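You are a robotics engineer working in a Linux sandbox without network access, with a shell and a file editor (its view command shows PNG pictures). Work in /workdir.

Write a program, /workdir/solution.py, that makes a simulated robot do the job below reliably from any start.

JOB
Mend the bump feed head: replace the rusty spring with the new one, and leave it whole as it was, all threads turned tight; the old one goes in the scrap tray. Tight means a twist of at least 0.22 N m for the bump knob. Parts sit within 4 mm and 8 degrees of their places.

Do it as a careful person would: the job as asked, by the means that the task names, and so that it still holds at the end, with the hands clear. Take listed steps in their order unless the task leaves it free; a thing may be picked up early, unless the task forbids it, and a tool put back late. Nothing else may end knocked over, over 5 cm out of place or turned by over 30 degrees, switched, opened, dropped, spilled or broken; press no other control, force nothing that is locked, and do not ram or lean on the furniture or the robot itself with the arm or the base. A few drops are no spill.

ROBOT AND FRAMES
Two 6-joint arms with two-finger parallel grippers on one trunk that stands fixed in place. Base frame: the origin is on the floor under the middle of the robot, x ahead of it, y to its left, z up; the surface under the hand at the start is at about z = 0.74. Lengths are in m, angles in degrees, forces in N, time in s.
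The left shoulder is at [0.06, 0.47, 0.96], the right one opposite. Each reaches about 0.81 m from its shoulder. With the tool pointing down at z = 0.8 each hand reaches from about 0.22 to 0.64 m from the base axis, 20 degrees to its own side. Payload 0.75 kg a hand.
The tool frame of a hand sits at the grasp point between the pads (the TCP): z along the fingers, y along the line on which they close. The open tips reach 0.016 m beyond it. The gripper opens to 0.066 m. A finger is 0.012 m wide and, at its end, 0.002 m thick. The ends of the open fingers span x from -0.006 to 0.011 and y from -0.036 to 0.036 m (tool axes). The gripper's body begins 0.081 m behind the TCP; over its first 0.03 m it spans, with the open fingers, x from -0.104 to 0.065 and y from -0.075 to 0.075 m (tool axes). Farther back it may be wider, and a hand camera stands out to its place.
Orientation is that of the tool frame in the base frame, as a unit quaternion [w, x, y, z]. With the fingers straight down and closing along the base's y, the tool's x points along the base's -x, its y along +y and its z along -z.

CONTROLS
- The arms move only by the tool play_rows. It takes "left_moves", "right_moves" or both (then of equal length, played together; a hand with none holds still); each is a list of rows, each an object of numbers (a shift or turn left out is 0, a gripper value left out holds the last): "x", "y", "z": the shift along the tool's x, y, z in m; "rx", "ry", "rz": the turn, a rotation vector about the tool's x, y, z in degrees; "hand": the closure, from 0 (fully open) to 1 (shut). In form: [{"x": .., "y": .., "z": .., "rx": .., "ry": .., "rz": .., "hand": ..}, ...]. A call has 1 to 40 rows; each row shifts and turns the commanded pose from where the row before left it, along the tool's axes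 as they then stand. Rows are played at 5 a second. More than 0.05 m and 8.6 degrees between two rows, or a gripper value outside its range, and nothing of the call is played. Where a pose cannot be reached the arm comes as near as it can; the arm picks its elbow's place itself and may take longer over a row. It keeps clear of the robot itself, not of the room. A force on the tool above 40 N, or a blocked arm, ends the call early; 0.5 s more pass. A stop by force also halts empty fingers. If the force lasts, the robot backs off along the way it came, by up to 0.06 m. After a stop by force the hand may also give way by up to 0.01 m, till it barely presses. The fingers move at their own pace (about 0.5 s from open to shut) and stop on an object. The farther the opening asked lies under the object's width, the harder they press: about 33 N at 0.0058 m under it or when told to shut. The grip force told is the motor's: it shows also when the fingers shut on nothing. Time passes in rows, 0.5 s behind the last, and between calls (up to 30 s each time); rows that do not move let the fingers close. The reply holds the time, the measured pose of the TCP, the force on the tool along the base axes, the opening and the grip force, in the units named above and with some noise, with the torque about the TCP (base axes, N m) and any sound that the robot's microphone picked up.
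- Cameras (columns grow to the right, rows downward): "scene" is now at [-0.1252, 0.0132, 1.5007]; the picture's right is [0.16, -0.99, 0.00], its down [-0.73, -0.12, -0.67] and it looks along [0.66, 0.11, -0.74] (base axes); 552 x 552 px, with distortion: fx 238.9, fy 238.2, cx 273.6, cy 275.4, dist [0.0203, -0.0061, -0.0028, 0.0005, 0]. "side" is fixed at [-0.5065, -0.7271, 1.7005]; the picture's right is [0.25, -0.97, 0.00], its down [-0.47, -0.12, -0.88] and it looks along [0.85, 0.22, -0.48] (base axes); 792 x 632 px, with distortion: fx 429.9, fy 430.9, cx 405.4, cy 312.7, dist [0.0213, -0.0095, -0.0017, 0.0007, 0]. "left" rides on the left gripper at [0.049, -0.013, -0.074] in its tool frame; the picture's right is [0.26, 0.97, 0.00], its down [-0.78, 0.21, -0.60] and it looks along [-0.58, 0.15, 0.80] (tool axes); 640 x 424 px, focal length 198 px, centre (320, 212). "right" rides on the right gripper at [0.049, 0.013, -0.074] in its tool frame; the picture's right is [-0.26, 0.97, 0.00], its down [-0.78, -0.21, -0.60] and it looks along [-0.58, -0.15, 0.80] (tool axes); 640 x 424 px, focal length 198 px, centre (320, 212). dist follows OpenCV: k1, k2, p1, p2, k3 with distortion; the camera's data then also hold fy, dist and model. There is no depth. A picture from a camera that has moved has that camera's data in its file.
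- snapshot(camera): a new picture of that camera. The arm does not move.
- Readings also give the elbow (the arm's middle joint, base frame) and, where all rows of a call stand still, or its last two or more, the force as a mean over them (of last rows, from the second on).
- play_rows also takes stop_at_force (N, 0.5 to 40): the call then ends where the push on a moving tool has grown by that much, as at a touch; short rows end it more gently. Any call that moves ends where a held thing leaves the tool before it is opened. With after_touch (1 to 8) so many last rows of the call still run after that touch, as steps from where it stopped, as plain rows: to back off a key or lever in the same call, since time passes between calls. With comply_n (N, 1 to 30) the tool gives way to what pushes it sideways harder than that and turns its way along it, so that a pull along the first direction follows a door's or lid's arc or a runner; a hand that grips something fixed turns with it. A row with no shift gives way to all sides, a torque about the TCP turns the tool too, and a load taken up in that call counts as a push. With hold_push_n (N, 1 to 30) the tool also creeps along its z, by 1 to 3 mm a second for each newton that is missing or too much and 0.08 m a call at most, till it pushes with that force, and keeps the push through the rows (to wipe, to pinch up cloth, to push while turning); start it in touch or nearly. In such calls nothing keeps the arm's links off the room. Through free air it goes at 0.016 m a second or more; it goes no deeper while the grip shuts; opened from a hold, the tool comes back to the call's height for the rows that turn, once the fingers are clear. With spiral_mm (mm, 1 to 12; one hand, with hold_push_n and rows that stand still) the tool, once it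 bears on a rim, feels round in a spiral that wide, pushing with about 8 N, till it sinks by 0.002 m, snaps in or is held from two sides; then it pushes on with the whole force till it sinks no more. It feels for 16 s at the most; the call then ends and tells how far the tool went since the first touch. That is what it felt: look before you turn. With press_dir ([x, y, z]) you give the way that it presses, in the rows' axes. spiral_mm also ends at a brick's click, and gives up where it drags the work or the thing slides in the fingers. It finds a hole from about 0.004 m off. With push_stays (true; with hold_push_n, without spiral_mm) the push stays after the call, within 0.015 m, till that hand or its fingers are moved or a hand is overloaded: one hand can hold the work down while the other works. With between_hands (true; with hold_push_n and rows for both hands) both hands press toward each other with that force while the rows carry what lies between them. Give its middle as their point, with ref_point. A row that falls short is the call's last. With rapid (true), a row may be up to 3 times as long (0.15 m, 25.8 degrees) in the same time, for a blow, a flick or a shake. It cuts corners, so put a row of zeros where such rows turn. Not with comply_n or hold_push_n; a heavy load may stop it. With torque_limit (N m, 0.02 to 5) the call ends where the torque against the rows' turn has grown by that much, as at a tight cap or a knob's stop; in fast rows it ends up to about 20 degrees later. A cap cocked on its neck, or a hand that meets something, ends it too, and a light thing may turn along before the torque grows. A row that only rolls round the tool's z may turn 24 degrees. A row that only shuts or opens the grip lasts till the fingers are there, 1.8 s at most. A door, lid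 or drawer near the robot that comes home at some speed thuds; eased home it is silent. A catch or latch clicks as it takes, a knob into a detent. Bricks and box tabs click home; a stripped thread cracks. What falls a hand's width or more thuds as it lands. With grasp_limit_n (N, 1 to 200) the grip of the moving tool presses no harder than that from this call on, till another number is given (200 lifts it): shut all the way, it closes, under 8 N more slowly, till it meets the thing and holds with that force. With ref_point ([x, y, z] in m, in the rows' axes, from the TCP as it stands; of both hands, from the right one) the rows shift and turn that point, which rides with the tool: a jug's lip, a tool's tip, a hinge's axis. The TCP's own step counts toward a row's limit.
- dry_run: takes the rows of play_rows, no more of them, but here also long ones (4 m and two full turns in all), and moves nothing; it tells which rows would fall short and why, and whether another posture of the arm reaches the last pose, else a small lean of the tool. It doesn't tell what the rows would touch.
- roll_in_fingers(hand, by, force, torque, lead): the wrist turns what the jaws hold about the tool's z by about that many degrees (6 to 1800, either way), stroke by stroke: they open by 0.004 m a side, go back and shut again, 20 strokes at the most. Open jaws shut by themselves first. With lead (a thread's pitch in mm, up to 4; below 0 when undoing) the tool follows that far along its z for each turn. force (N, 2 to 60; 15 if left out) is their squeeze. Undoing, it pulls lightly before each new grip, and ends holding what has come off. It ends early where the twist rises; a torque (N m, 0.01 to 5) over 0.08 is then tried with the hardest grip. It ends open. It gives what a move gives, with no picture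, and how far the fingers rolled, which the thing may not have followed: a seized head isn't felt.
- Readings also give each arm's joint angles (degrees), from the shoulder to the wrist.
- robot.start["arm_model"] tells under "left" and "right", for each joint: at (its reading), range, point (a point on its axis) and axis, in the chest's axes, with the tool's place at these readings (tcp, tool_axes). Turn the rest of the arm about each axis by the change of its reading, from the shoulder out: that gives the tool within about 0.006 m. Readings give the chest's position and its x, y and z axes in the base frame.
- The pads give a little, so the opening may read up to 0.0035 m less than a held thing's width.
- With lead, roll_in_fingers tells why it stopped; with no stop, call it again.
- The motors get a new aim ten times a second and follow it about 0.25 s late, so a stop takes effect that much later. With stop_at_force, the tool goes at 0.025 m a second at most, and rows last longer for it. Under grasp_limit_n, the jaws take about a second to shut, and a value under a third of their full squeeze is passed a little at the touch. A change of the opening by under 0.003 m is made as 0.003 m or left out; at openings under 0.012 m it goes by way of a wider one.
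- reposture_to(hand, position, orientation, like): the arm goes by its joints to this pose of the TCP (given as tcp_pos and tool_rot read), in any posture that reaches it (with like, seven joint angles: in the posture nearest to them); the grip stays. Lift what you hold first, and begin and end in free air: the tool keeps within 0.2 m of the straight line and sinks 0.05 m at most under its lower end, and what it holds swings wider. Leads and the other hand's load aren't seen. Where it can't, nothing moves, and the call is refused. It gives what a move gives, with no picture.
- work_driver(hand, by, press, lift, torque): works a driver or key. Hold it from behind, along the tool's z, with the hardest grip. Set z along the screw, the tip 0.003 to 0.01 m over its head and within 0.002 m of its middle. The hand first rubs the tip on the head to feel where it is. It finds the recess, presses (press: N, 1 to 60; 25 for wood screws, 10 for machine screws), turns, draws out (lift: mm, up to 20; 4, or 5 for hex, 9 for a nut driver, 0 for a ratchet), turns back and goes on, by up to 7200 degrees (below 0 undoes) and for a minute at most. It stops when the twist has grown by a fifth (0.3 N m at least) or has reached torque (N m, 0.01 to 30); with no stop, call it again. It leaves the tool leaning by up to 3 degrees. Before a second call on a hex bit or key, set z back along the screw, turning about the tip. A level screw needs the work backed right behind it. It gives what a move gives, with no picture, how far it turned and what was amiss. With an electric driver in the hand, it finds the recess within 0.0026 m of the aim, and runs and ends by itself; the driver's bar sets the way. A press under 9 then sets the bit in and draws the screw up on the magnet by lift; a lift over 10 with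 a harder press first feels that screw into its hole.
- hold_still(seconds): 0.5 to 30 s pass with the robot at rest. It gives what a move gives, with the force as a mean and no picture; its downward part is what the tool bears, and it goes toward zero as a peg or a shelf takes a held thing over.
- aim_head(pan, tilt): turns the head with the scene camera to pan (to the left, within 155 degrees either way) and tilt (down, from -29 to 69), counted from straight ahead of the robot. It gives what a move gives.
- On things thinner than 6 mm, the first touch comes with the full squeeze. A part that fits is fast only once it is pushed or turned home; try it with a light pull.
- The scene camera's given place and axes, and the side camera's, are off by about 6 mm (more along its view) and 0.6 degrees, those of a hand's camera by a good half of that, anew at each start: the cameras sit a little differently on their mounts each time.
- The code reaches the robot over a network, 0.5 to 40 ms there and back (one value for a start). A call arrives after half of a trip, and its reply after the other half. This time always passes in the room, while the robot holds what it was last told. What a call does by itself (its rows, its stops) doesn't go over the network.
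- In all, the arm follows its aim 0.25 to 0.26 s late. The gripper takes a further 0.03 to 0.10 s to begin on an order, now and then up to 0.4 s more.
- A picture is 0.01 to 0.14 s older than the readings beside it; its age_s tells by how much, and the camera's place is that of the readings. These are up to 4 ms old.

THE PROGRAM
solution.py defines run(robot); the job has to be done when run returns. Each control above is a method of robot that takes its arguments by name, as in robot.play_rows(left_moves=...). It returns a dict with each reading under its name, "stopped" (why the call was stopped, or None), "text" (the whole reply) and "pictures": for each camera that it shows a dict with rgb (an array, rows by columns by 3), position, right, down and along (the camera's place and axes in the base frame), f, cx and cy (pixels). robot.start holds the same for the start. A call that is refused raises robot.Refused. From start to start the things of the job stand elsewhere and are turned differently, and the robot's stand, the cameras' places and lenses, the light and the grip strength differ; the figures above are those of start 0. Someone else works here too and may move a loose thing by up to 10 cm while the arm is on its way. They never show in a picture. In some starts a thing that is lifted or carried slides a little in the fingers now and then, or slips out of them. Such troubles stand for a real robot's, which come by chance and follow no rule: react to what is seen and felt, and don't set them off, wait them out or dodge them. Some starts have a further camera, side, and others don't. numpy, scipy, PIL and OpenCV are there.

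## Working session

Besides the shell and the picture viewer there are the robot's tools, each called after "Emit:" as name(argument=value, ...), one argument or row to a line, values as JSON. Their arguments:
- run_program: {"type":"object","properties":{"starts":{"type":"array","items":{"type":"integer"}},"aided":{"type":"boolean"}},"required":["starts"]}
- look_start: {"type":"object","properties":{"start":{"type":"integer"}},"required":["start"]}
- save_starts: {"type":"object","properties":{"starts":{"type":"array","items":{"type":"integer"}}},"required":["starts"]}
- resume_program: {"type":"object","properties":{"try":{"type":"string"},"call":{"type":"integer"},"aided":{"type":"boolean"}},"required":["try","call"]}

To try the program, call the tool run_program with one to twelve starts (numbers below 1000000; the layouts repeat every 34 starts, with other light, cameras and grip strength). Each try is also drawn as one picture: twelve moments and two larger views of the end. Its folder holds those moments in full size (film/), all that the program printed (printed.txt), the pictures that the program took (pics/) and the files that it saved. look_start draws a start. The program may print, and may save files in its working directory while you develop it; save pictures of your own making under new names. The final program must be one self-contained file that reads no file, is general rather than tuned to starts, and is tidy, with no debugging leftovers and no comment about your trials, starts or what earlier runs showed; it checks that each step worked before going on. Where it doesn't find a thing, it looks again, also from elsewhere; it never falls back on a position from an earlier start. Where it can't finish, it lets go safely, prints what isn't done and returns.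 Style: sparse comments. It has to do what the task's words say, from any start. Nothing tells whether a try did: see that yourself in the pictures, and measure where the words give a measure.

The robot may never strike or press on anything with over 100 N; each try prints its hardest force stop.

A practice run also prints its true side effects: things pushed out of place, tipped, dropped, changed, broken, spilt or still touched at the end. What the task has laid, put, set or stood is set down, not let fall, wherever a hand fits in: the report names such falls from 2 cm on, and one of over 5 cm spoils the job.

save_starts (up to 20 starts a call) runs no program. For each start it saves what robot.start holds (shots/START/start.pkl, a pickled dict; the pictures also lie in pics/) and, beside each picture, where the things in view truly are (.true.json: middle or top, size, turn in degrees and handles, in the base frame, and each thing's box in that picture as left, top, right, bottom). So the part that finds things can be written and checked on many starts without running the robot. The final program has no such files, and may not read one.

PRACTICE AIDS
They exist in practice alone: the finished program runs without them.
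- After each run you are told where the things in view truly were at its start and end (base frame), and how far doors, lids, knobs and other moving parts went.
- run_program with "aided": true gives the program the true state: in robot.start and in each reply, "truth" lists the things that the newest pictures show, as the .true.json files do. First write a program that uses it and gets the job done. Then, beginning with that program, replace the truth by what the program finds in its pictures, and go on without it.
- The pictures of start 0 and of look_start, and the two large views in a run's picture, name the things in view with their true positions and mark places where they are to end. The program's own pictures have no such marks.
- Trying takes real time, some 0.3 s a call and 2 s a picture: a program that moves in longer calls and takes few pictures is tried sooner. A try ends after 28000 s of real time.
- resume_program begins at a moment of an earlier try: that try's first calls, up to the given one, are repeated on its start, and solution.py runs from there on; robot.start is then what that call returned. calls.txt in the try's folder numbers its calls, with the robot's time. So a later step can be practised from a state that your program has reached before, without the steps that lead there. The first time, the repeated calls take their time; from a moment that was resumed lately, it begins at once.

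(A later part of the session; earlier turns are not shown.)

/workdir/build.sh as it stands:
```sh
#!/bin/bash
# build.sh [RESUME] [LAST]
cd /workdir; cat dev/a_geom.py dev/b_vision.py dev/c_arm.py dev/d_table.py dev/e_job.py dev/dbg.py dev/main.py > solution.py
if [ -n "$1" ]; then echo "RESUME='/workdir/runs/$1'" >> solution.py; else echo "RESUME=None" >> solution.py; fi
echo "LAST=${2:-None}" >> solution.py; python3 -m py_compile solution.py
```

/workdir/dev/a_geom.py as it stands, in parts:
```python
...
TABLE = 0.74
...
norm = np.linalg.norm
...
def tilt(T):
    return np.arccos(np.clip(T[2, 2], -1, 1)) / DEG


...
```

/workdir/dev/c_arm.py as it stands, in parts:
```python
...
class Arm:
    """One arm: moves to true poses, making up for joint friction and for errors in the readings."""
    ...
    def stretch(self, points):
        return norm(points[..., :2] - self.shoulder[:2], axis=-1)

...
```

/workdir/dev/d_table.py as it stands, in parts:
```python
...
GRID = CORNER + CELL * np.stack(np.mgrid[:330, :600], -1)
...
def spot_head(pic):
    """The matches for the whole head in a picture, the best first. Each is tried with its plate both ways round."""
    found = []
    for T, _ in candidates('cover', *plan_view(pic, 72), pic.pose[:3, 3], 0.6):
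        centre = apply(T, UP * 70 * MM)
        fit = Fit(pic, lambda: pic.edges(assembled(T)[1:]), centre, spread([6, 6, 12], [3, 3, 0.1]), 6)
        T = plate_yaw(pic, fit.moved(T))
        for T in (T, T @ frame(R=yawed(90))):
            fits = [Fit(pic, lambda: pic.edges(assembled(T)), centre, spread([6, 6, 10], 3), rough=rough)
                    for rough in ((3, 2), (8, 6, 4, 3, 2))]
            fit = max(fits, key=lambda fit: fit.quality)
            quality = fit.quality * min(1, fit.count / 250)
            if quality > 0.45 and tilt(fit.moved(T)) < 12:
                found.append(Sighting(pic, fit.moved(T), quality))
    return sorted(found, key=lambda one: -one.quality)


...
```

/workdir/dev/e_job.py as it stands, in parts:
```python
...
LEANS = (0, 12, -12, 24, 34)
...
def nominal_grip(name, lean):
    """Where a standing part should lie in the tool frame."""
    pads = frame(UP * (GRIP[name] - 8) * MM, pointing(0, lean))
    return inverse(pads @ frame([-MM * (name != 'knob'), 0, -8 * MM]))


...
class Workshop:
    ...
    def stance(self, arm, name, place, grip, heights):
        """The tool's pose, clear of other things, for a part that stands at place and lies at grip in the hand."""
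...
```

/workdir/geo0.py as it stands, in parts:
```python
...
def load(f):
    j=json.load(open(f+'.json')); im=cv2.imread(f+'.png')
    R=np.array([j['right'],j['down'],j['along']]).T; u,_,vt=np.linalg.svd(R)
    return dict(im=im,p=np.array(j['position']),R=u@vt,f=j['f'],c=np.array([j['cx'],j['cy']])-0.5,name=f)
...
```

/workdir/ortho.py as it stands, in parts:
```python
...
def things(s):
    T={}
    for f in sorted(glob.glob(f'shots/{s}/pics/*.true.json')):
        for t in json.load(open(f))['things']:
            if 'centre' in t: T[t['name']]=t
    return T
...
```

Emit:
run_program(
  starts=[89,100,101,102,103,104,105,106,107,108,109,110],
  aided=true,
)

```text
start 89: the program ran to its end; ended at 560 s after 417 calls; force stops 0; side effects: none; picture: runs/029_start89/film.png
truly, at the start (base frame, m): new spring middle [0.456, -0.011, 0.753], turned -20.0 degrees; head cover middle [0.42, 0.13, 0.812], turned -90.0 degrees; bump knob middle [0.42, 0.13, 0.841], turned -90.0 degrees; scrap tray top [0.344, -0.085, 0.744], turned 174.0 degrees; scrap tray middle [0.344, -0.085, 0.751], turned 174.0 degrees; leaflet middle [0.618, 0.027, 0.873], turned -87.0 degrees
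truly, at the end (base frame, m): new spring middle [0.421, 0.132, 0.787], turned 9.0 degrees; head cover middle [0.42, 0.13, 0.812], turned -91.0 degrees; bump knob middle [0.42, 0.13, 0.841], turned 125.0 degrees; rusty spring middle [0.346, -0.085, 0.757], turned -116.0 degrees; scrap tray top [0.344, -0.085, 0.744], turned 174.0 degrees; scrap tray middle [0.344, -0.085, 0.751], turned 174.0 degrees; hose coupler middle [0.27, 0.725, 0.765], turned -90.0 degrees; nozzle cap middle [0.345, 0.75, 0.748], turned -90.0 degrees
[18 22s] head [411.4 128.7] left {'tray': ('[ -57.4 -222.7]', 0), 'spring': ('[  47.8 -140.4]', 0)}
[417 560s] DONE
[417 560s] real 800 cpu 35

start 100: the program ran to its end; ended at 511 s after 381 calls; force stops 0; side effects: none; picture: runs/029_start100/film.png
truly, at the start (base frame, m): new spring middle [0.285, -0.01, 0.753], turned -165.0 degrees; wound spool middle [0.37, 0.13, 0.805], turned -90.0 degrees; head cover middle [0.37, 0.13, 0.812], turned -90.0 degrees; bump knob middle [0.37, 0.13, 0.841], turned -90.0 degrees; scrap tray top [0.39, -0.12, 0.744], turned -90.0 degrees; scrap tray middle [0.39, -0.12, 0.751], turned -90.0 degrees; leaflet middle [0.638, 0.068, 0.873], turned -100.0 degrees
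truly, at the end (base frame, m): new spring middle [0.37, 0.131, 0.787], turned -148.0 degrees; head cover middle [0.37, 0.13, 0.812], turned -90.0 degrees; bump knob middle [0.37, 0.13, 0.841], turned 126.0 degrees; rusty spring middle [0.391, -0.119, 0.757], turned -112.0 degrees; scrap tray top [0.39, -0.12, 0.744], turned -90.0 degrees; scrap tray middle [0.39, -0.12, 0.751], turned -90.0 degrees; hose coupler middle [0.22, 0.725, 0.765], turned -90.0 degrees; nozzle cap middle [0.295, 0.75, 0.748], turned -90.0 degrees
[18 22s] head [366.4 124.8] left {'tray': ('[   9.6 -252.8]', 90), 'spring': ('[ -92.4 -136.2]', 0)}
[381 511s] DONE
[381 511s] real 732 cpu 33

start 101: the program ran to its end; ended at 505 s after 375 calls; force stops 0; side effects: none; picture: runs/029_start101/film.png
truly, at the start (base frame, m): new spring middle [0.364, 0.372, 0.753], turned 26.0 degrees; wound spool middle [0.37, 0.23, 0.805], turned -90.0 degrees; head cover middle [0.37, 0.23, 0.812], turned -90.0 degrees; bump knob middle [0.37, 0.23, 0.841], turned -90.0 degrees; scrap tray top [0.314, 0.037, 0.744], turned -82.0 degrees; scrap tray middle [0.314, 0.037, 0.751], turned -82.0 degrees; leaflet middle [0.651, 0.219, 0.873], turned -85.0 degrees
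truly, at the end (base frame, m): wound spool middle [0.37, 0.229, 0.805], turned -92.0 degrees; head cover middle [0.37, 0.23, 0.812], turned -91.0 degrees; bump knob middle [0.37, 0.23, 0.841], turned 113.0 degrees; rusty spring middle [0.316, 0.037, 0.757], turned -112.0 degrees; scrap tray top [0.314, 0.037, 0.744], turned -82.0 degrees; scrap tray middle [0.314, 0.037, 0.751], turned -82.0 degrees; leaflet middle [0.651, 0.219, 0.873], turned -85.0 degrees
[18 23s] head [368. 230.] left {'tray': ('[ -56. -192.]', 96), 'spring': ('[ -5.7 140.1]', 0)}
[375 505s] DONE
[375 505s] real 754 cpu 31

start 102: the program ran to its end; ended at 531 s after 386 calls; force stops 0; side effects: none; picture: runs/029_start102/film.png
truly, at the start (base frame, m): new spring middle [0.308, 0.045, 0.753], turned 14.0 degrees; wound spool middle [0.42, 0.08, 0.805], turned -90.0 degrees; head cover middle [0.42, 0.08, 0.812], turned -90.0 degrees; bump knob middle [0.42, 0.08, 0.841], turned -90.0 degrees; scrap tray top [0.44, -0.17, 0.744], turned -90.0 degrees; scrap tray middle [0.44, -0.17, 0.751], turned -90.0 degrees; leaflet middle [0.634, 0.032, 0.873], turned -99.0 degrees
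truly, at the end (base frame, m): new spring middle [0.421, 0.08, 0.787], turned 27.0 degrees; wound spool middle [0.421, 0.08, 0.805], turned -89.0 degrees; head cover middle [0.42, 0.08, 0.812], turned -89.0 degrees; bump knob middle [0.42, 0.08, 0.841], turned 122.0 degrees; rusty spring middle [0.445, -0.165, 0.757], turned -127.0 degrees; scrap tray top [0.44, -0.17, 0.744], turned -90.0 degrees; hose coupler middle [0.27, 0.675, 0.765], turned -90.0 degrees; scrap tray middle [0.44, -0.17, 0.751], turned -90.0 degrees; nozzle cap middle [0.345, 0.7, 0.748], turned -90.0 degrees
[18 24s] head [413.9  79. ] left {'tray': ('[  28.1 -251. ]', 96), 'spring': ('[-111.   -38.6]', 0)}
[386 531s] DONE
[386 531s] real 775 cpu 34

start 103: the program ran to its end; ended at 517 s after 383 calls; force stops 0; side effects: none; picture: runs/029_start103/film.png
truly, at the start (base frame, m): new spring middle [0.324, 0.281, 0.753], turned 113.0 degrees; head cover middle [0.37, 0.18, 0.812], turned -90.0 degrees; bump knob middle [0.37, 0.18, 0.841], turned -90.0 degrees; scrap tray top [0.39, -0.07, 0.744], turned -90.0 degrees; scrap tray middle [0.39, -0.07, 0.751], turned -90.0 degrees; leaflet middle [0.643, 0.121, 0.873], turned -90.0 degrees
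truly, at the end (base frame, m): new spring middle [0.371, 0.181, 0.787], turned 61.0 degrees; head cover middle [0.37, 0.18, 0.812], turned -91.0 degrees; bump knob middle [0.37, 0.18, 0.841], turned 119.0 degrees; rusty spring middle [0.392, -0.071, 0.757], turned -123.0 degrees; scrap tray top [0.39, -0.07, 0.744], turned -90.0 degrees; scrap tray middle [0.39, -0.07, 0.751], turned -90.0 degrees
[18 22s] head [370.7 185.7] left {'tray': ('[  19.3 -251.7]', 90), 'spring': ('[-43.8 103.1]', 0)}
[383 517s] DONE
[383 517s] real 755 cpu 33

start 104: the program ran to its end; ended at 568 s after 427 calls; force stops 0; side effects: none; picture: runs/029_start104/film.png
truly, at the start (base frame, m): new spring middle [0.315, -0.104, 0.753], turned -65.0 degrees; head cover middle [0.47, 0.08, 0.812], turned -90.0 degrees; bump knob middle [0.47, 0.08, 0.841], turned -90.0 degrees; scrap tray top [0.495, -0.05, 0.744], turned -19.0 degrees; scrap tray middle [0.495, -0.05, 0.751], turned -19.0 degrees
truly, at the end (base frame, m): head cover middle [0.47, 0.08, 0.812], turned -90.0 degrees; bump knob middle [0.47, 0.08, 0.841], turned 112.0 degrees; rusty spring middle [0.469, -0.051, 0.757], turned -90.0 degrees; scrap tray top [0.495, -0.05, 0.744], turned -19.0 degrees; hose coupler middle [0.32, 0.675, 0.765], turned -90.0 degrees; nozzle cap middle [0.395, 0.7, 0.748], turned -90.0 degrees
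[18 22s] head [469.4  89.4] left {'tray': ('[  30.6 -131.4]', 162), 'spring': ('[-150.4 -189. ]', 0)}
[427 568s] DONE
[427 568s] real 836 cpu 36

start 105: the program ran to its end; ended at 549 s after 399 calls; force stops 0; side effects: none; picture: runs/029_start105/film.png
truly, at the start (base frame, m): new spring middle [0.448, -0.006, 0.753], turned 73.0 degrees; head cover middle [0.37, 0.08, 0.812], turned -90.0 degrees; bump knob middle [0.37, 0.08, 0.841], turned -90.0 degrees; scrap tray top [0.39, -0.17, 0.744], turned -90.0 degrees; scrap tray middle [0.39, -0.17, 0.751], turned -90.0 degrees; leaflet middle [0.616, 0.01, 0.873], turned -100.0 degrees
truly, at the end (base frame, m): head cover middle [0.37, 0.08, 0.812], turned -90.0 degrees; bump knob middle [0.37, 0.08, 0.841], turned 119.0 degrees; rusty spring middle [0.389, -0.168, 0.757], turned -117.0 degrees; scrap tray top [0.39, -0.17, 0.744], turned -90.0 degrees; scrap tray middle [0.39, -0.17, 0.751], turned -90.0 degrees; hose coupler middle [0.22, 0.675, 0.765], turned -90.0 degrees; nozzle cap middle [0.295, 0.7, 0.748], turned -90.0 degrees
[18 23s] head [372.   68.1] left {'tray': ('[  16.  -252.1]', 90), 'spring': ('[ 77. -88.]', 0)}
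[399 549s] DONE
[399 549s] real 806 cpu 34

start 106: the program ran to its end; ended at 528 s after 392 calls; force stops 0; side effects: none; picture: runs/029_start106/film.png
truly, at the start (base frame, m): new spring middle [0.369, 0.234, 0.753], turned -176.0 degrees; head cover middle [0.47, 0.13, 0.812], turned -90.0 degrees; bump knob middle [0.47, 0.13, 0.841], turned -90.0 degrees; scrap tray top [0.49, -0.12, 0.744], turned -90.0 degrees; scrap tray middle [0.49, -0.12, 0.751], turned -90.0 degrees
truly, at the end (base frame, m): new spring middle [0.472, 0.129, 0.787], turned -177.0 degrees; head cover middle [0.47, 0.13, 0.812], turned -93.0 degrees; bump knob middle [0.47, 0.13, 0.841], turned 109.0 degrees; rusty spring middle [0.491, -0.119, 0.757], turned -127.0 degrees; scrap tray top [0.49, -0.12, 0.744], turned -90.0 degrees; hose coupler middle [0.32, 0.725, 0.765], turned -90.0 degrees; scrap tray middle [0.49, -0.12, 0.751], turned -90.0 degrees; nozzle cap middle [0.395, 0.75, 0.748], turned -90.0 degrees
[18 22s] head [468.7 130.9] left {'tray': ('[  33.3 -250.9]', 96), 'spring': ('[-107.2   99.9]', 0)}
[392 528s] DONE
[392 528s] real 773 cpu 33

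start 107: the program ran to its end; ended at 567 s after 425 calls; force stops 0; side effects: none; picture: runs/029_start107/film.png
truly, at the start (base frame, m): new spring middle [0.312, 0.134, 0.753], turned 141.0 degrees; head cover middle [0.42, 0.23, 0.812], turned -90.0 degrees; bump knob middle [0.42, 0.23, 0.841], turned -90.0 degrees; scrap tray top [0.44, -0.02, 0.744], turned -90.0 degrees; scrap tray middle [0.44, -0.02, 0.751], turned -90.0 degrees; leaflet middle [0.67, 0.33, 0.873], turned -75.0 degrees
truly, at the end (base frame, m): new spring middle [0.421, 0.229, 0.787], turned 161.0 degrees; head cover middle [0.42, 0.23, 0.812], turned -89.0 degrees; bump knob middle [0.42, 0.23, 0.841], turned 122.0 degrees; rusty spring middle [0.429, -0.017, 0.757], turned -50.0 degrees; scrap tray top [0.44, -0.02, 0.744], turned -90.0 degrees; leaflet middle [0.67, 0.33, 0.873], turned -75.0 degrees
[18 22s] head [415.8 224.5] left {'tray': ('[  20.2 -250.5]', 90), 'spring': ('[-108.9  -95.6]', 0)}
[345 435s] MISHAP the thread has not caught
[425 567s] DONE
[425 567s] real 829 cpu 35

start 108: the program ran to its end; ended at 534 s after 398 calls; force stops 0; side effects: none; picture: runs/029_start108/film.png
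truly, at the start (base frame, m): new spring middle [0.294, 0.148, 0.753], turned -173.0 degrees; wound spool middle [0.42, 0.18, 0.805], turned -90.0 degrees; head cover middle [0.42, 0.18, 0.812], turned -90.0 degrees; bump knob middle [0.42, 0.18, 0.841], turned -90.0 degrees; scrap tray top [0.44, -0.07, 0.744], turned -90.0 degrees; scrap tray middle [0.44, -0.07, 0.751], turned -90.0 degrees; leaflet middle [0.676, 0.13, 0.873], turned -102.0 degrees
truly, at the end (base frame, m): new spring middle [0.42, 0.179, 0.787], turned -160.0 degrees; wound spool middle [0.419, 0.18, 0.805], turned -89.0 degrees; head cover middle [0.42, 0.18, 0.812], turned -93.0 degrees; bump knob middle [0.42, 0.18, 0.841], turned 114.0 degrees; rusty spring middle [0.441, -0.066, 0.757], turned -123.0 degrees; scrap tray top [0.44, -0.07, 0.744], turned -90.0 degrees; scrap tray middle [0.44, -0.07, 0.751], turned -90.0 degrees
[18 22s] head [415.5 183.5] left {'tray': ('[  14.5 -251.5]', 90), 'spring': ('[-127.5  -27.9]', 0)}
[398 534s] DONE
[398 534s] real 780 cpu 34

start 109: the program ran to its end; ended at 529 s after 385 calls; force stops 0; side effects: none; picture: runs/029_start109/film.png
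truly, at the start (base frame, m): new spring middle [0.485, 0.02, 0.753], turned -45.0 degrees; head cover middle [0.42, 0.13, 0.812], turned -90.0 degrees; bump knob middle [0.42, 0.13, 0.841], turned -90.0 degrees; scrap tray top [0.347, -0.063, 0.744], turned -110.0 degrees; scrap tray middle [0.347, -0.063, 0.751], turned -110.0 degrees; leaflet middle [0.685, 0.227, 0.873], turned -98.0 degrees
truly, at the end (base frame, m): new spring middle [0.419, 0.131, 0.787], turned -41.0 degrees; head cover middle [0.42, 0.13, 0.812], turned -89.0 degrees; bump knob middle [0.42, 0.13, 0.841], turned 106.0 degrees; rusty spring middle [0.348, -0.032, 0.757], turned -107.0 degrees; scrap tray top [0.347, -0.063, 0.744], turned -110.0 degrees; hose coupler middle [0.27, 0.725, 0.765], turned -90.0 degrees; scrap tray middle [0.347, -0.063, 0.751], turned -110.0 degrees; nozzle cap middle [0.345, 0.75, 0.748], turned -90.0 degrees
[18 23s] head [422.4 138.9] left {'tray': ('[ -62.4 -196.9]', 72), 'spring': ('[  70.8 -110.2]', 0)}
[385 529s] DONE
[385 529s] real 774 cpu 32

start 110: the program ran to its end; ended at 555 s after 407 calls; force stops 0; side effects: none; picture: runs/029_start110/film.png
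truly, at the start (base frame, m): new spring middle [0.366, -0.085, 0.753], turned -67.0 degrees; head cover middle [0.42, 0.03, 0.812], turned -90.0 degrees; bump knob middle [0.42, 0.03, 0.841], turned -90.0 degrees; scrap tray top [0.44, -0.22, 0.744], turned -90.0 degrees; scrap tray middle [0.44, -0.22, 0.751], turned -90.0 degrees; leaflet middle [0.672, 0.096, 0.873], turned -74.0 degrees
truly, at the end (base frame, m): new spring middle [0.419, 0.029, 0.787], turned -39.0 degrees; head cover middle [0.42, 0.03, 0.812], turned -90.0 degrees; bump knob middle [0.42, 0.03, 0.841], turned 101.0 degrees; rusty spring middle [0.441, -0.219, 0.757], turned -131.0 degrees; scrap tray top [0.44, -0.22, 0.744], turned -90.0 degrees; scrap tray middle [0.44, -0.22, 0.751], turned -90.0 degrees; hose coupler middle [0.27, 0.625, 0.765], turned -90.0 degrees; nozzle cap middle [0.345, 0.65, 0.748], turned -90.0 degrees
[18 24s] head [416.8  23.8] left {'tray': ('[   1.2 -251.8]', 84), 'spring': ('[ -63.4 -110.6]', 0)}
[407 555s] DONE
[407 555s] real 801 cpu 36
```

```bash
cd /workdir; mkdir -p bak/029; cp dev/*.py bak/029/; python3 dig.py 029; grep -h HEAD runs/029_start89/log.txt | cut -c1-200
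```

```text
89 | snap@30 | Tz 0.63
100 | 18:s0 fit spring q0.0 d0 t0; snap@21 | Tz 0.37 0.59
101 | 173:MOVED wound spool 62; 174:s7 fit spring q0.22 d12 t0; snap@26 | Tz 0.07 0.34 0.51 0.54
102 | snap@18 | Tz 0.39 0.65
103 | snap@16 | Tz 0.39 0.48 0.52 0.63
104 | 18:s0 fit spring q0.0 d0 t0; 123:TILT thrust ring 29 z71; 212:s7 fit spring q0.57 d7 t0; snap@20 | Tz 0.49 0.47 0.52 0.61
105 | snap@21 | Tz 0.28 0.38 0.62
106 | 115:TILT thrust ring 23 z72; 134:s4 fit ring q0.58 d1 t12; snap@18 | Tz 0.17 0.57
107 | 181:s6 fit old spring q0.68 d6 t0; snap@22; 345:MISHAP the thread has not caught; 346:s11 retry | Tz -0.06 0.41 0.41 0.59
108 | 222:MOVED thrust ring 73; 223:s8 fit ring q0.82 d7 t0; 224:MOVED thrust ring 21; 300:s10 fit cover q0.26 d1 t0; snap@17 | Tz 0.39 0.35 0.48 0.6
109 | snap@20 | Tz 0.36 0.63
110 | 122:TILT thrust ring 23 z73; 134:s4 fit ring q0.55 d2 t11; 208:s7 fit spring q0.74 d6 t0; snap@23 | Tz 0.25 0.7
  18    22  HEAD 3 [(0.69, '[427.3 137.6 743.8]', 0, 4), (0.6, '[426.7 137.5 744.2]', 84, 4)]
  18    22  HEAD 5 [(0.59, '[425.9 137.9 743.6]', 0, 6), (0.52, '[425.2 136.5 744.3]', 84, 5)]
  18    22  HEAD 9 [(0.69, '[424.4 137.9 742.2]', 1, 4), (0.59, '[423.3 137.7 742. ]', 85, 3)]
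  18    22  HEAD 12 [(0.64, '[394.7 118.6 740.7]', 3, 11), (0.59, '[399.6 123.6 739.7]', 94, 5)]
  18    22  HEAD 14 [(0.71, '[397.1 119.5 738.8]', 5, 5), (0.53, '[402.  121.5 736. ]', 95, 2)]
  18    22  HEAD 18 [(0.7, '[399.  120.9 740.3]', 5, 10), (0.62, '[400.4 122.4 739.9]', 91, 9)]
```

```bash
cd /workdir; awk '$1>=322 && $1<=385' runs/029_start107/log.txt | grep -v "FIT knob" | cut -c1-175
```

```text
 322   410    l travel.go 11 p [-118.1   65.    62.8] e [-1.5  0.4  0.2] F [0 0 3] Tz 0.06 gap 66.0   
 323   410  LOOK l True 0.8 464 [ 0.1  0.2  0.3  0.   0.  -0.1]
 323   410  CAND knob [('[-113.8   67.5]', 0, 0.74)]
 324   411    l take.set_gap 2 p [-117.4   65.6   62.5] e [ 0.5  0.2 -0.5] F [ 0  0 -2] Tz 0.06 gap 66.0   
 325   412    l fetch.take 4 p [-115.6   64.4   41.7] e [ 1.1 -0.1 -0. ] F [ 1 -1  4] Tz 0.01 gap 66.0   
 326   412  LOOK l True 0.77 433 [-0.   0.1  0.1  0.   0.  -0.1]
 326   412  CAND knob [('[-115.8   65.5]', 0, 0.64)]
 327   414    l take.grasp 4 p [-116.7   64.7   17.7] e [ 0.1 -0.  -0.6] F [1 0 2] Tz -0.07 gap 66.0   
 328   415    l close_on.set_gap 2 p [-116.6   65.4   16.9] e [ 0.1  0.7 -0.8] F [0 1 0] Tz -0.01 gap 43.6   
 329   418       TRUTH bump knob [0.42, 0.23, 0.873] yaw -16.0 tilt 0 [0.861, 0.884]
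 329   418    l travel.go 10 p [  0.3   0.3 137.7] e [ 0.3  0.3 -0.2] F [-7  5  0] Tz -0.06 gap 43.6 foot 120.5  
 330   420    l put_on.spin 7 p [  1.4  -2.2 137.7] e [ 1.4 -1.6 -0.2] F [-3  1  0] Tz -0.04 gap 43.6 foot 120.5  
 331   420  LOOK l True 0.79 177 [ 0.  -0.3  0.2 -0.   0.1 -0. ]
 332   421       TRUTH bump knob [0.418, 0.23, 0.869] yaw 145.0 tilt 5 [0.856, 0.883]
 332   421    l put_on.thread_on 3 p [ -0.6  -1.1 134.5] e [-0.7 -1.7  0.4] F [ 7 -6 -2] Tz 0.07 gap 43.6 foot 117.8  
 333   422       TRUTH bump knob [0.42, 0.232, 0.865] yaw 145.0 tilt 5 [0.851, 0.879]
 333   422    l bears.step 2 p [  1.1   1.6 130.3] e [ 0.6 -0.2 -0.3] F [ 1 -1  3] Tz 0.02 gap 43.6 foot 113.7  
 334   422  LOOK l True 0.78 160 [-0.2 -0.2  0.3  0.   0.   0. ]
 335   423       TRUTH bump knob [0.42, 0.233, 0.861] yaw 145.0 tilt 5 [0.847, 0.874]
 335   423    l bears.step 2 p [  0.8   1.5 125.8] e [1.  0.3 0. ] F [ 2 -1  2] Tz 0.06 gap 43.6 foot 109.2  
 336   424       TRUTH bump knob [0.42, 0.232, 0.856] yaw 144.0 tilt 5 [0.842, 0.87]
 336   424    l bears.step 1 p [  0.5   1.2 121.4] e [ 1.3  0.6 -0.6] F [1 0 3] Tz -0.05 gap 43.6 foot 104.8  
 337   425       TRUTH bump knob [0.419, 0.232, 0.853] yaw 145.0 tilt 5 [0.84, 0.867]
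 337   425    l bears.step 1 p [ -0.3   0.6 118.7] e [ 0.9  0.3 -0.8] F [1 1 3] Tz -0.11 gap 43.6 foot 102.1  
 338   425    l bears.step 1 p [ -0.1   0.5 116.7] e [ 1.1  0.2 -0.3] F [1 1 3] Tz -0.08 gap 43.6 foot 100.1  
 339   426       TRUTH bump knob [0.419, 0.231, 0.85] yaw 144.0 tilt 5 [0.836, 0.864]
 339   426    l bears.step 1 p [ -0.    0.1 114.9] e [ 1.2 -0.2  0.4] F [0 0 5] Tz -0.03 gap 43.6 foot 98.3  
 340   427    l bears.step 1 p [  0.1  -0.  114.9] e [ 1.3 -0.3  3. ] F [ 0  3 10] Tz -0.01 gap 43.6 foot 98.3  
 341   431    l screw_on.spin 14 p [  0.4   0.2 114.6] e [ 1.2 -0.   3.9] F [-5  4 10] Tz 0.1 gap 43.6 foot 98.0  
 342   432    l pull.step 2 p [  0.4   0.2 114.7] e [ 1.2 -0.   2. ] F [ 1  0 -2] Tz 0.09 gap 43.6 foot 98.2  
 343   433    l pull.step 1 p [  0.3   0.2 114.8] e [1.2 0.  0. ] F [ 1  0 -4] Tz 0.05 gap 43.6 foot 98.3  
 344   434       TRUTH bump knob [0.419, 0.231, 0.852] yaw -174.0 tilt 5 [0.837, 0.866]
 344   434    l pull.step 1 p [  0.1  -0.  116.8] e [ 1.  -0.2 -0.1] F [ 0  0 -5] Tz -0.01 gap 43.6 foot 100.2  
 345   435    l pull.step 1 p [ -0.4   0.4 118.6] e [ 0.4  0.2 -0.4] F [ 0  0 -4] Tz 0.0 gap 43.6 foot 102.0  
 345   435 # MISHAP the thread has not caught
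 346   436       TRUTH bump knob [0.419, 0.23, 0.859] yaw -174.0 tilt 5 [0.845, 0.873]
 346   436    l lift_out.step 2 p [ -0.1   0.  123.9] e [ 0.4 -0.4 -0.7] F [ 1  0 -5] Tz -0.11 gap 43.6 foot 107.3  
 347   437       TRUTH bump knob [0.42, 0.23, 0.867] yaw -174.0 tilt 5 [0.852, 0.881]
 347   437    l lift_out.step 3 p [  0.4  -0.7 131.8] e [ 1.  -1.4 -0.9] F [ 0  0 -5] Tz -0.04 gap 43.6 foot 115.2  
 348   437  LOOK l True 0.77 178 [ 0.1 -0.1  0.2  0.   0.   0. ]
 349   438       TRUTH bump knob [0.421, 0.229, 0.871] yaw -174.0 tilt 5 [0.856, 0.885]
 349   438    l travel.go 1 p [  1.8  -1.5 135.8] e [ 1.2 -0.9 -0.3] F [ 1  0 -4] Tz -0.01 gap 43.6 foot 119.1  
 350   440       TRUTH bump knob [0.422, 0.229, 0.873] yaw -13.0 tilt 5 [0.858, 0.887]
 350   440    l go.spin 8 p [  2.4  -0.8 137.6] e [ 2.1 -1.   1.5] F [ 4 -3 -4] Tz -0.06 gap 43.6 foot 120.9  
 351   442       TRUTH bump knob [0.297, 0.301, 0.772] yaw -17.0 tilt 5 [0.758, 0.786]
 351   442    l travel.go 10 p [-122.8   72.4   37.4] e [ 0.4  1.7 -1.3] F [2 0 3] Tz 0.04 gap 43.6 foot 20.7  
 352   442  LOOK l True 0.72 309 [ 0.2 -0.   0.3  0.   0.  -0. ]
 353   444       TRUTH bump knob [0.296, 0.3, 0.765] yaw -17.0 tilt 5 [0.751, 0.779]
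 353   444    l bears.step 3 p [-122.5   71.5   30.4] e [ 0.6  0.8 -0.4] F [2 0 3] Tz -0.03 gap 43.6 foot 13.8  
 354   445       TRUTH bump knob [0.297, 0.3, 0.756] yaw -17.0 tilt 5 [0.742, 0.77]
 354   445    l bears.step 3 p [-122.6   71.7   21.9] e [ 0.5  1.  -0.9] F [1 1 2] Tz -0.04 gap 43.6 foot 5.3  
 355   446       TRUTH bump knob [0.297, 0.301, 0.754] yaw -17.0 tilt 5 [0.74, 0.768]
 355   446    l bears.step 1 p [-122.6   72.4   19. ] e [ 0.5  1.6 -1.5] F [2 0 3] Tz -0.01 gap 43.6 foot 2.4  
 356   446    l bears.step 1 p [-122.6   72.3   18.8] e [0.5 1.6 0.3] F [2 0 8] Tz 0.01 gap 43.6 foot 2.2  
 357   448       TRUTH bump knob [0.296, 0.302, 0.751] yaw -15.0 tilt 0 [0.74, 0.763]
 357   448    l release.set_gap 2 p [-122.7   71.9   18.7] e [-0.1 -0.5 -0. ] F [-1  0 -2] Tz 0.05 gap 63.4   
 358   449    l set_down.release 6 p [-121.8   71.9   64.9] e [0.9 0.  1.2] F [-1  0 -6] Tz 0.03 gap 63.4   
 359   449  LOOK l True 0.8 454 [ 0.2 -0.   0.2  0.1  0.  -0. ]
 359   449  CAND knob [('[-121.8   75.5]', 0, 0.69)]
 360   451    l travel.go 3 p [-124.    72.9   61.9] e [ 0.1 -0.  -0.5] F [ 4 -5 -4] Tz 0.02 gap 63.4   
 361   451  LOOK l True 0.79 466 [ 0.   0.3  0.2  0.1  0.  -0. ]
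 361   451  CAND knob [('[-121.8   75.5]', 0, 0.74)]
 362   452    l take.set_gap 2 p [-124.6   73.8   62. ] e [-0.5  0.5  0.1] F [-4  4  1] Tz 0.04 gap 63.4   
 363   453    l fetch.take 4 p [-124.3   73.7   41.3] e [-0.2  0.7 -0.5] F [2 0 4] Tz -0.05 gap 63.4   
 364   453  LOOK l True 0.76 437 [-0.2  0.3  0.3  0.  -0.  -0. ]
 364   453  CAND knob [('[-123.8   73.5]', 0, 0.62)]
 365   455    l take.grasp 4 p [-124.6   73.6   17.2] e [-0.6  0.5 -1.1] F [1 0 3] Tz 0.04 gap 63.4   
 366   456    l close_on.set_gap 2 p [-124.1   73.8   17.1] e [ 0.4  0.2 -0.1] F [0 0 0] Tz 0.03 gap 43.8   
 367   459       TRUTH bump knob [0.417, 0.229, 0.872] yaw -14.0 tilt 0 [0.861, 0.884]
 367   459    l travel.go 10 p [ -1.8  -1.2 137.2] e [-1.8 -1.2 -0.7] F [-7  4 -1] Tz -0.04 gap 43.8 foot 119.8  
 368   461       TRUTH bump knob [0.42, 0.227, 0.872] yaw 145.0 tilt 0 [0.861, 0.884]
 368   461    l put_on.spin 7 p [  0.5  -3.2 137.1] e [ 0.5 -2.4 -0.9] F [-2  1  0] Tz -0.07 gap 43.8 foot 119.7  
 369   461  LOOK l True 0.79 177 [ 0.2 -0.2  0.3 -0.   0.  -0. ]
 370   462       TRUTH bump knob [0.42, 0.23, 0.868] yaw 146.0 tilt 1 [0.856, 0.88]
 370   462    l put_on.thread_on 2 p [  0.2  -0.  132.9] e [ 0.6 -1.1 -0.1] F [ 7 -6 -2] Tz 0.03 gap 43.8 foot 117.3  
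 371   463       TRUTH bump knob [0.419, 0.232, 0.864] yaw 146.0 tilt 1 [0.852, 0.876]
 371   463    l bears.step 2 p [ -0.7   1.6 128.8] e [ 0.1 -0.2 -1.4] F [ 1 -1  2] Tz 0.01 gap 43.8 foot 113.1  
 372   463  LOOK l True 0.78 169 [-0.1 -0.1  0.4 -0.  -0.   0. ]
 373   464       TRUTH bump knob [0.42, 0.232, 0.859] yaw 145.0 tilt 1 [0.847, 0.871]
 373   464    l bears.step 2 p [  0.4   1.7 124.3] e [ 1.2  0.3 -1. ] F [ 1 -1  3] Tz -0.02 gap 43.8 foot 108.8  
 374   465       TRUTH bump knob [0.419, 0.233, 0.855] yaw 145.0 tilt 1 [0.843, 0.866]
 374   465    l bears.step 1 p [ -0.7   2.3 119.7] e [ 0.7  1.3 -2.2] F [-1  2  2] Tz -0.05 gap 43.8 foot 104.2  
 375   466       TRUTH bump knob [0.42, 0.231, 0.854] yaw 145.0 tilt 1 [0.842, 0.866]
 375   466    l bears.step 1 p [  0.1   0.6 118.9] e [ 1.3  0.4 -0.4] F [1 1 2] Tz -0.11 gap 43.8 foot 103.5  
 376   466       TRUTH bump knob [0.419, 0.231, 0.852] yaw 145.0 tilt 1 [0.84, 0.864]
 376   466    l bears.step 1 p [ -0.6   0.2 117.1] e [ 1.1 -0.3  0.3] F [-2  3  2] Tz -0.06 gap 43.8 foot 101.7  
 377   467       TRUTH bump knob [0.42, 0.23, 0.85] yaw 145.0 tilt 1 [0.838, 0.862]
 377   467    l bears.step 1 p [ -0.1   0.  114.7] e [ 1.5 -1.1  0.3] F [ 0 -1  3] Tz 0.04 gap 43.8 foot 99.2  
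 378   468       TRUTH bump knob [0.42, 0.23, 0.848] yaw 145.0 tilt 0 [0.837, 0.86]
 378   468    l bears.step 1 p [  0.5  -0.  113.5] e [ 2.2 -1.2  1.6] F [ 2 -2  6] Tz 0.03 gap 43.8 foot 98.0  
 379   469    l bears.step 1 p [  0.5   0.1 113.5] e [ 2.2 -1.1  4.1] F [ 1 -2 12] Tz -0.01 gap 43.7 foot 98.0  
 380   474    l screw_on.spin 14 p [  0.6  -0.4 110.8] e [ 1.9 -1.5  2.7] F [-1  0  7] Tz 0.04 gap 43.6 foot 95.3  
 381   475    l pull.step 2 p [  0.3  -0.3 111. ] e [ 1.6 -1.5  0.8] F [ -4   1 -12] Tz 0.03 gap 43.6 foot 95.5  
 382   476    l regrip.set_gap 2 p [  0.5  -1.  111. ] e [ 0.2 -0.6 -0. ] F [ 0 -1  0] Tz 0.04 gap 65.7   
 383   479    l regrip.spin 14 p [  0.2  -1.1 111.5] e [ 0.2 -0.7  0.5] F [ 0  1 -1] Tz -0.1 gap 65.7   
 384   480    l regrip.settle 1 p [  1.8   0.7 116.9] e [1.8 0.7 1.1] F [-3  3 -2] Tz -0.06 gap 65.7   
 385   482    l close_on.set_gap 2 p [  1.   -0.9 117.1] e [-0.7 -1.6  0.2] F [ 0 -1  1] Tz 0.09 gap 45.4   
```

```bash
cd /workdir; awk '$1>=219 && $1<=232' runs/029_start108/log.txt | cut -c1-165; echo; awk '$1>=296 && $1<=303' runs/029_start108/log.txt | cut -c1-165
```

```text
 219   305    l release.set_gap 2 p [ 2.7 -2.3 60.8] e [ 0.7 -0.2 -0.3] F [ 2 -1  0] Tz -0.05 gap 42.2   
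 220   306    l put_on.release 5 p [  2.3  -2.4 105.1] e [-0.4 -0.1 -0.7] F [ 0  1 -5] Tz -0.05 gap 42.2   
 221   306  LOOK l True 0.72 396 [-0.1  0.2 -0.1  0.  -0.  -0. ]
 221   306  FIT spring 0.78 86 from [ 0.  0. 34.] to [-0.  -0.8 34.3] tilt 1.3
 221   306 ===== 8 putting the ring in
 222   310       TRUTH thrust ring [0.304, 0.01, 0.744] yaw -101.0 tilt 0 [0.74, 0.749]
 222   310    l travel.go 14 p [-128.1  -96.2   61.5] e [-1.7 -0.4 -1.4] F [ 1 -1  2] Tz -0.04 gap 42.2   
 223   310       TRUTH thrust ring [0.305, 0.004, 0.744] yaw -101.0 tilt 0 [0.74, 0.749]
 223   310  LOOK l True 0.67 102 [-0.1  0.1  0.3  0.1  0.1  0.1]
 223   310  CAND ring [('[-115.5 -171.5]', 0, 0.37)]
 223   310  FIT ring 0.82 42 from [-115.5 -171.5    0. ] to [-122.4 -172.    -0.1] tilt 0.1
 223   310  FIT ring 0.03 112 from [-127.   -94.9    0.9] to [-128.   -96.2    0.8] tilt 0.0
 224   313       TRUTH thrust ring [0.307, -0.017, 0.744] yaw -101.0 tilt 0 [0.74, 0.749]
 224   313    l travel.go 12 p [-122.  -172.3   61.5] e [-0.1  0.6 -0.4] F [1 0 2] Tz -0.02 gap 42.2   
 225   313  LOOK l True 0.69 68 [ 0.2 -0.6 -0.1 -0.   0.  -0.1]
 225   313  CAND ring [('[-119.5 -195.5]', 0, 0.74)]
 225   313  FIT ring 0.81 99 from [-119.5 -195.5    0. ] to [-121.3 -194.8    0.6] tilt 0.3
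 225   313  FIT ring 0.1 112 from [-122.4 -172.    -0.1] to [-124.9 -181.9    0. ] tilt 0.1
 226   315    l travel.go 3 p [-120.2 -194.9   61.1] e [ 0.4  0.7 -1.5] F [-4 11  2] Tz -0.08 gap 42.2   
 227   315  LOOK l True 0.63 87 [ 0.2 -0.4  0.  -0.1 -0.1 -0.1]
 227   315  CAND ring [('[-121.5 -195.5]', 0, 0.77)]
 227   315  FIT ring 0.78 112 from [-121.5 -195.5    0. ] to [-121.4 -195.     0.7] tilt 0.4
 227   315  FIT ring 0.78 112 from [-121.3 -194.8    0.6] to [-121.5 -195.     0.8] tilt 0.4
 228   316    l take.set_gap 2 p [-119.2 -196.2   60.7] e [ 0.9 -1.3 -0.5] F [ 3 -5  0] Tz -0.03 gap 48.1   
 229   318    l fetch.take 4 p [-120.1 -196.    41.4] e [ 0.7 -0.3 -0.4] F [ 1 -1  3] Tz -0.14 gap 48.1   
 230   318  LOOK l False 0.82 35 [-0.  -0.3 -0.2 -0.1 -0.  -0. ]
 230   318  CAND ring [('[-119.5 -195.5]', 0, 0.72)]
 230   318  FIT ring 0.75 112 from [-119.5 -195.5    0. ] to [-120.8 -195.     0.4] tilt 0.4
 230   318  FIT ring 0.74 112 from [-121.5 -195.     0.8] to [-120.9 -195.     0.6] tilt 0.4
 231   319    l take.grasp 4 p [-119.3 -195.6   17.8] e [0.9 0.1 0.4] F [-5  7  3] Tz 0.01 gap 48.1   
 232   320    l close_on.set_gap 2 p [-119.4 -194.6   17.7] e [-0.1  1.1 -0.1] F [-4  7 -1] Tz -0.04 gap 28.9   

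 296   386    l take.grasp 4 p [-25.  147.3  30.1] e [1.8 2.1 0.4] F [2 1 3] Tz -0.04 gap 65.9   
 297   386    l grasp.settle 1 p [-27.6 145.2  28.9] e [-0.8  0.  -0.7] F [1 0 3] Tz 0.03 gap 65.9   
 298   388    l close_on.set_gap 2 p [-28.1 145.3  29. ] e [-0.4  0.1  0. ] F [2 0 0] Tz -0.07 gap 48.5   
 299   391       TRUTH head cover [0.42, 0.18, 0.87] yaw -92.0 tilt 3 [0.853, 0.887]
 299   391    l travel.go 11 p [  0.2   0.2 148.3] e [ 0.3  0.1 -0.4] F [-7  5 -2] Tz 0.11 gap 48.5 foot 119.0  
 300   391  LOOK l True 0.81 98 [ 0. -0.  0.  0. -0. -0.]
 300   391  FIT cover 0.26 174 from [ -0.3  -0.  119.3] to [  0.4  -0.2 118.8] tilt 0.4
 300   391  FIT cover 0.46 176 from [ -0.3  -0.  119.3] to [ -0.9  -1.1 116.7] tilt 2.7
 300   391  FIT cover 0.5 179 from [ -0.3  -0.  115.3] to [  0.4  -0.6 115.2] tilt 2.1
 300   391  FIT cover 0.48 179 from [ -0.3  -0.  111.3] to [  1.   -0.7 114.3] tilt 1.6
 300   391  FIT cover 0.25 186 from [ -0.3  -0.  107.3] to [  1.7  -1.7 111.6] tilt 0.8
 300   391  FIT cover 0.21 197 from [ -0.3  -0.  103.3] to [ -0.6  -1.4 102.2] tilt 0.4
 300   391  FIT cover 0.28 199 from [-0.3 -0.  99.3] to [ 1.6 -1.1 97.6] tilt 0.8
 301   392       TRUTH head cover [0.419, 0.179, 0.871] yaw -93.0 tilt 1 [0.856, 0.886]
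 301   392    l put_on.thread_on 2 p [ -1.3  -0.  150.2] e [ 0.7 -1.  -0.5] F [ 8 -6 -2] Tz -0.08 gap 48.5 foot 116.9  
 302   393       TRUTH head cover [0.417, 0.181, 0.865] yaw -92.0 tilt 1 [0.85, 0.88]
 302   393    l bears.step 3 p [ -3.    1.8 144. ] e [-0.6  0.1 -1.7] F [2 0 2] Tz -0.07 gap 48.5 foot 110.7  
 303   394       TRUTH head cover [0.418, 0.18, 0.859] yaw -92.0 tilt 1 [0.844, 0.874]
 303   394    l bears.step 2 p [ -2.7   0.7 138.3] e [-1.  -0.5 -2.4] F [-2  1  2] Tz 0.0 gap 48.5 foot 105.0  
```

```bash
cd /workdir; sed -i 's/tilt(fit.moved(T)) < 12:/tilt(fit.moved(T)) < 16:/' dev/d_table.py; cat > t28.py <<'E'
import sys,glob,os,time,pickle,numpy as np,cv2
S={'__name__':'sol'}; exec(''.join(open(f'/workdir/dev/{f}.py').read() for f in ('a_geom','b_vision','c_arm','d_table','e_job')),S); globals().update({k:v for k,v in S.items() if k[0]!='_'})
def restore(name):
    class U(pickle.Unpickler):
        def persistent_load(s,k): return None if k=='robot' else S[k[4:]]
    return U(open(name,'rb')).load()
job=restore('bak/s0.pkl')[0]; H=np.zeros(GRID.shape[:2],np.float32)
for name in ('ring','spool'):
    print(name)
    for x in np.r_[.64:.47:-.04,.26:.17:-.015]:
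        row=''
        for y in np.arange(.5,-.41,-.04):
            ok=[l for l in LEANS if any(job.stance(a,name,np.array([x,y,TABLE]),nominal_grip(name,l),H)[1] is not None for a in job.arms if a.stretch(np.array([x,y]))<.75)][:1]
            row+=f'{ok[0]:4d}' if ok else '   .'
        print(f'{x:.3f}',row)
E
time python3 t28.py; grep -h "TRUTH" runs/02[01346]_start*/log.txt runs/029_start*/log.txt | grep "\[0.74, " | grep -v "hose\|nozzle" | sed 's/.*TRUTH //; s/\[/|/; s/, /|/' | awk -F'|' '{print $2,$1}' | sort -n | uniq | head -8
```

```text
ring
0.640    0   0   0  12  12  12  12  24  24  24  34   .   .   .   .  34  24  24  24  12  12  12  12
0.600    0   0   0   0   0   0   0  12  12  24  24  34   .   .  34  24  24  12  12   0   0   0   0
0.560    0   0   0   0   0   0   0   0   0  12  12  24  34  34  24  12  12   0   0   0   0   0   0
0.520    0   0   0   0   0   0   0   0   0   0  12  12  24  24  12  12   0   0   0   0   0   0   0
0.480    0   0   0   0   0   0   0   0   0   0   0  12  12  12  12   0   0   0   0   0   0   0   0
0.260    0   0   0   0   0   0   0   0   0   0   0   0   0   0   0   0   0   0   0   0   0   0   0
0.245    0   0   0   0   0   0   0   0   0   0   0   0   0   0   0   0   0   0   0   0   0   0   0
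0.230    .   . -12  34  24 -12  12  12  12  12   0   0   0   0   0   0  12  12  12  12 -12  24  34
0.215    .   .   .   .   .  34  24  24  24  24  12  12  12  12  12  12  24  24  24  24  34   .   .
0.200    .   .   .   .   .   .  34  34  34  24  24  24  24  24  24  24  24  34  34  34   .   .   .
0.185    .   .   .   .   .   .   .   .   .   .   .   .   .   .   .   .   .   .   .   .   .   .   .
spool
0.640   12  12  12  12  12  12  12  24  24  34  34   .   .   .   .  34  34  24  24  12  12  12  12
0.600    0   0   0   0   0   0  12  12  12  24  24  34   .   .  34  24  24  12  12  12   0   0   0
0.560    0   0   0   0   0   0   0   0  12  12  24  24  34  34  24  24  12  12   0   0   0   0   0
0.520    0   0   0   0   0   0   0   0   0   0  12  12  24  24  12  12   0   0   0   0   0   0   0
0.480    0   0   0   0   0   0   0   0   0   0   0  12  12  12  12   0   0   0   0   0   0   0   0
0.260    0   0   0   0   0   0   0   0   0   0   0   0   0   0   0   0   0   0   0   0   0   0   0
0.245    0   0   0   0   0   0   0   0   0   0   0   0   0   0   0   0   0   0   0   0   0   0   0
0.230    0   0   0   0   0   0   0   0   0   0   0   0   0   0   0   0   0   0   0   0   0   0   0
0.215    0   0   0   0   0   0   0   0   0   0   0   0   0   0   0   0   0   0   0   0   0   0   0
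0.200  -12 -12 -12 -12 -12 -12 -12 -12 -12 -12 -12 -12 -12 -12 -12 -12 -12 -12 -12 -12 -12 -12 -12
0.185    .   .   .   .   .   .   .   .   .   .   .   .   .   .   .   .   .   .   .   .   .   .   .
0.218 thrust ring 
0.219 thrust ring 
0.249 new spring 
0.257 thrust ring 
0.258 wound spool 
0.259 thrust ring 
0.26 thrust ring 
0.26 wound spool 
real	1m37.764s
user	1m37.302s
sys	0m0.075s
```

```bash
cd /workdir; ./build.sh; rm -f runs/0[01]*/k*.npz runs/02[0-3]*/k*.npz; cat > t29.py <<'E'
import sys,glob,os,time,pickle,numpy as np,cv2
from ortho import things
S={'__name__':'sol'}; exec(''.join(open(f'/workdir/dev/{f}.py').read() for f in ('a_geom','b_vision','c_arm','d_table','e_job')),S); globals().update({k:v for k,v in S.items() if k[0]!='_' and k!='things'})
class R: pass
for d in sorted(glob.glob('shots/*/start.pkl'),key=lambda d:int(d.split('/')[1])):
    n=int(d.split('/')[1]); r=R(); r.start=pickle.load(open(d,'rb')); c=np.array(things(n)['head cover']['centre'][:2]); out=[]
    for side in ('left','right'):
        out.append(' '.join(f'{q*100:.0f}/d{norm(T[:2,3]-c)*1e3:.0f}/t{tilt(T):.0f}' for _,T,q in spot_head(Arm(r,side).last_picture)))
    print(n,' | '.join(out))
E
python3 t29.py
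```

```text
0 77/d18/t3 61/d11/t4 | 68/d18/t3 60/d9/t3
1 79/d10/t2 70/d13/t3 | 86/d9/t3 69/d13/t3
2 82/d22/t4 72/d23/t5 | 
3 71/d18/t4 56/d18/t4 | 82/d13/t3 67/d15/t4
4 57/d26/t2 51/d22/t2 | 
5 59/d13/t5 50/d8/t6 | 
6 65/d8/t4 53/d8/t4 | 75/d9/t1 52/d11/t4
7 67/d7/t3 53/d6/t3 | 67/d15/t8 63/d19/t12
8 74/d31/t5 59/d33/t6 | 81/d8/t3 70/d8/t4
9 75/d22/t5 62/d21/t9 | 70/d8/t3 65/d16/t3
10 78/d26/t6 71/d29/t8 | 
11 75/d16/t3 59/d17/t4 | 63/d15/t3 54/d14/t3
12 82/d10/t3 69/d7/t2 | 83/d21/t3 69/d20/t2
13 80/d12/t3 65/d18/t7 | 59/d10/t3 55/d3/t2
14 66/d24/t9 53/d30/t10 | 
15 60/d7/t3 49/d12/t4 | 80/d8/t5 68/d13/t9
16 76/d14/t4 64/d14/t4 | 
17 74/d31/t7 59/d25/t3 | 85/d5/t3 66/d12/t2
18 75/d23/t8 63/d16/t2 | 
19 70/d17/t3 54/d15/t1 | 63/d37/t8 63/d43/t12
20  | 78/d2/t1 58/d5/t2
21 74/d33/t6 59/d26/t1 | 76/d7/t3 58/d13/t8
22 72/d31/t7 55/d28/t5 | 78/d14/t6 64/d15/t6
23 72/d7/t3 59/d7/t3 | 73/d9/t2 62/d10/t3
24 70/d8/t2 53/d8/t2 | 78/d10/t2 64/d6/t3
25 79/d34/t7 63/d27/t2 | 62/d14/t3 58/d9/t1
26 71/d30/t8 54/d23/t2 | 
27 78/d7/t2 67/d8/t3 | 71/d17/t4 57/d19/t5
28  | 72/d14/t2 66/d6/t5
29 80/d20/t3 67/d15/t2 | 67/d16/t6 56/d14/t4
30 75/d7/t2 58/d7/t1 | 69/d24/t11 65/d29/t15
31 71/d15/t4 57/d8/t4 | 
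32 78/d12/t1 63/d11/t1 | 83/d8/t2 68/d10/t2
33 67/d29/t6 55/d29/t6 | 
65 75/d14/t3 60/d9/t2 | 
```

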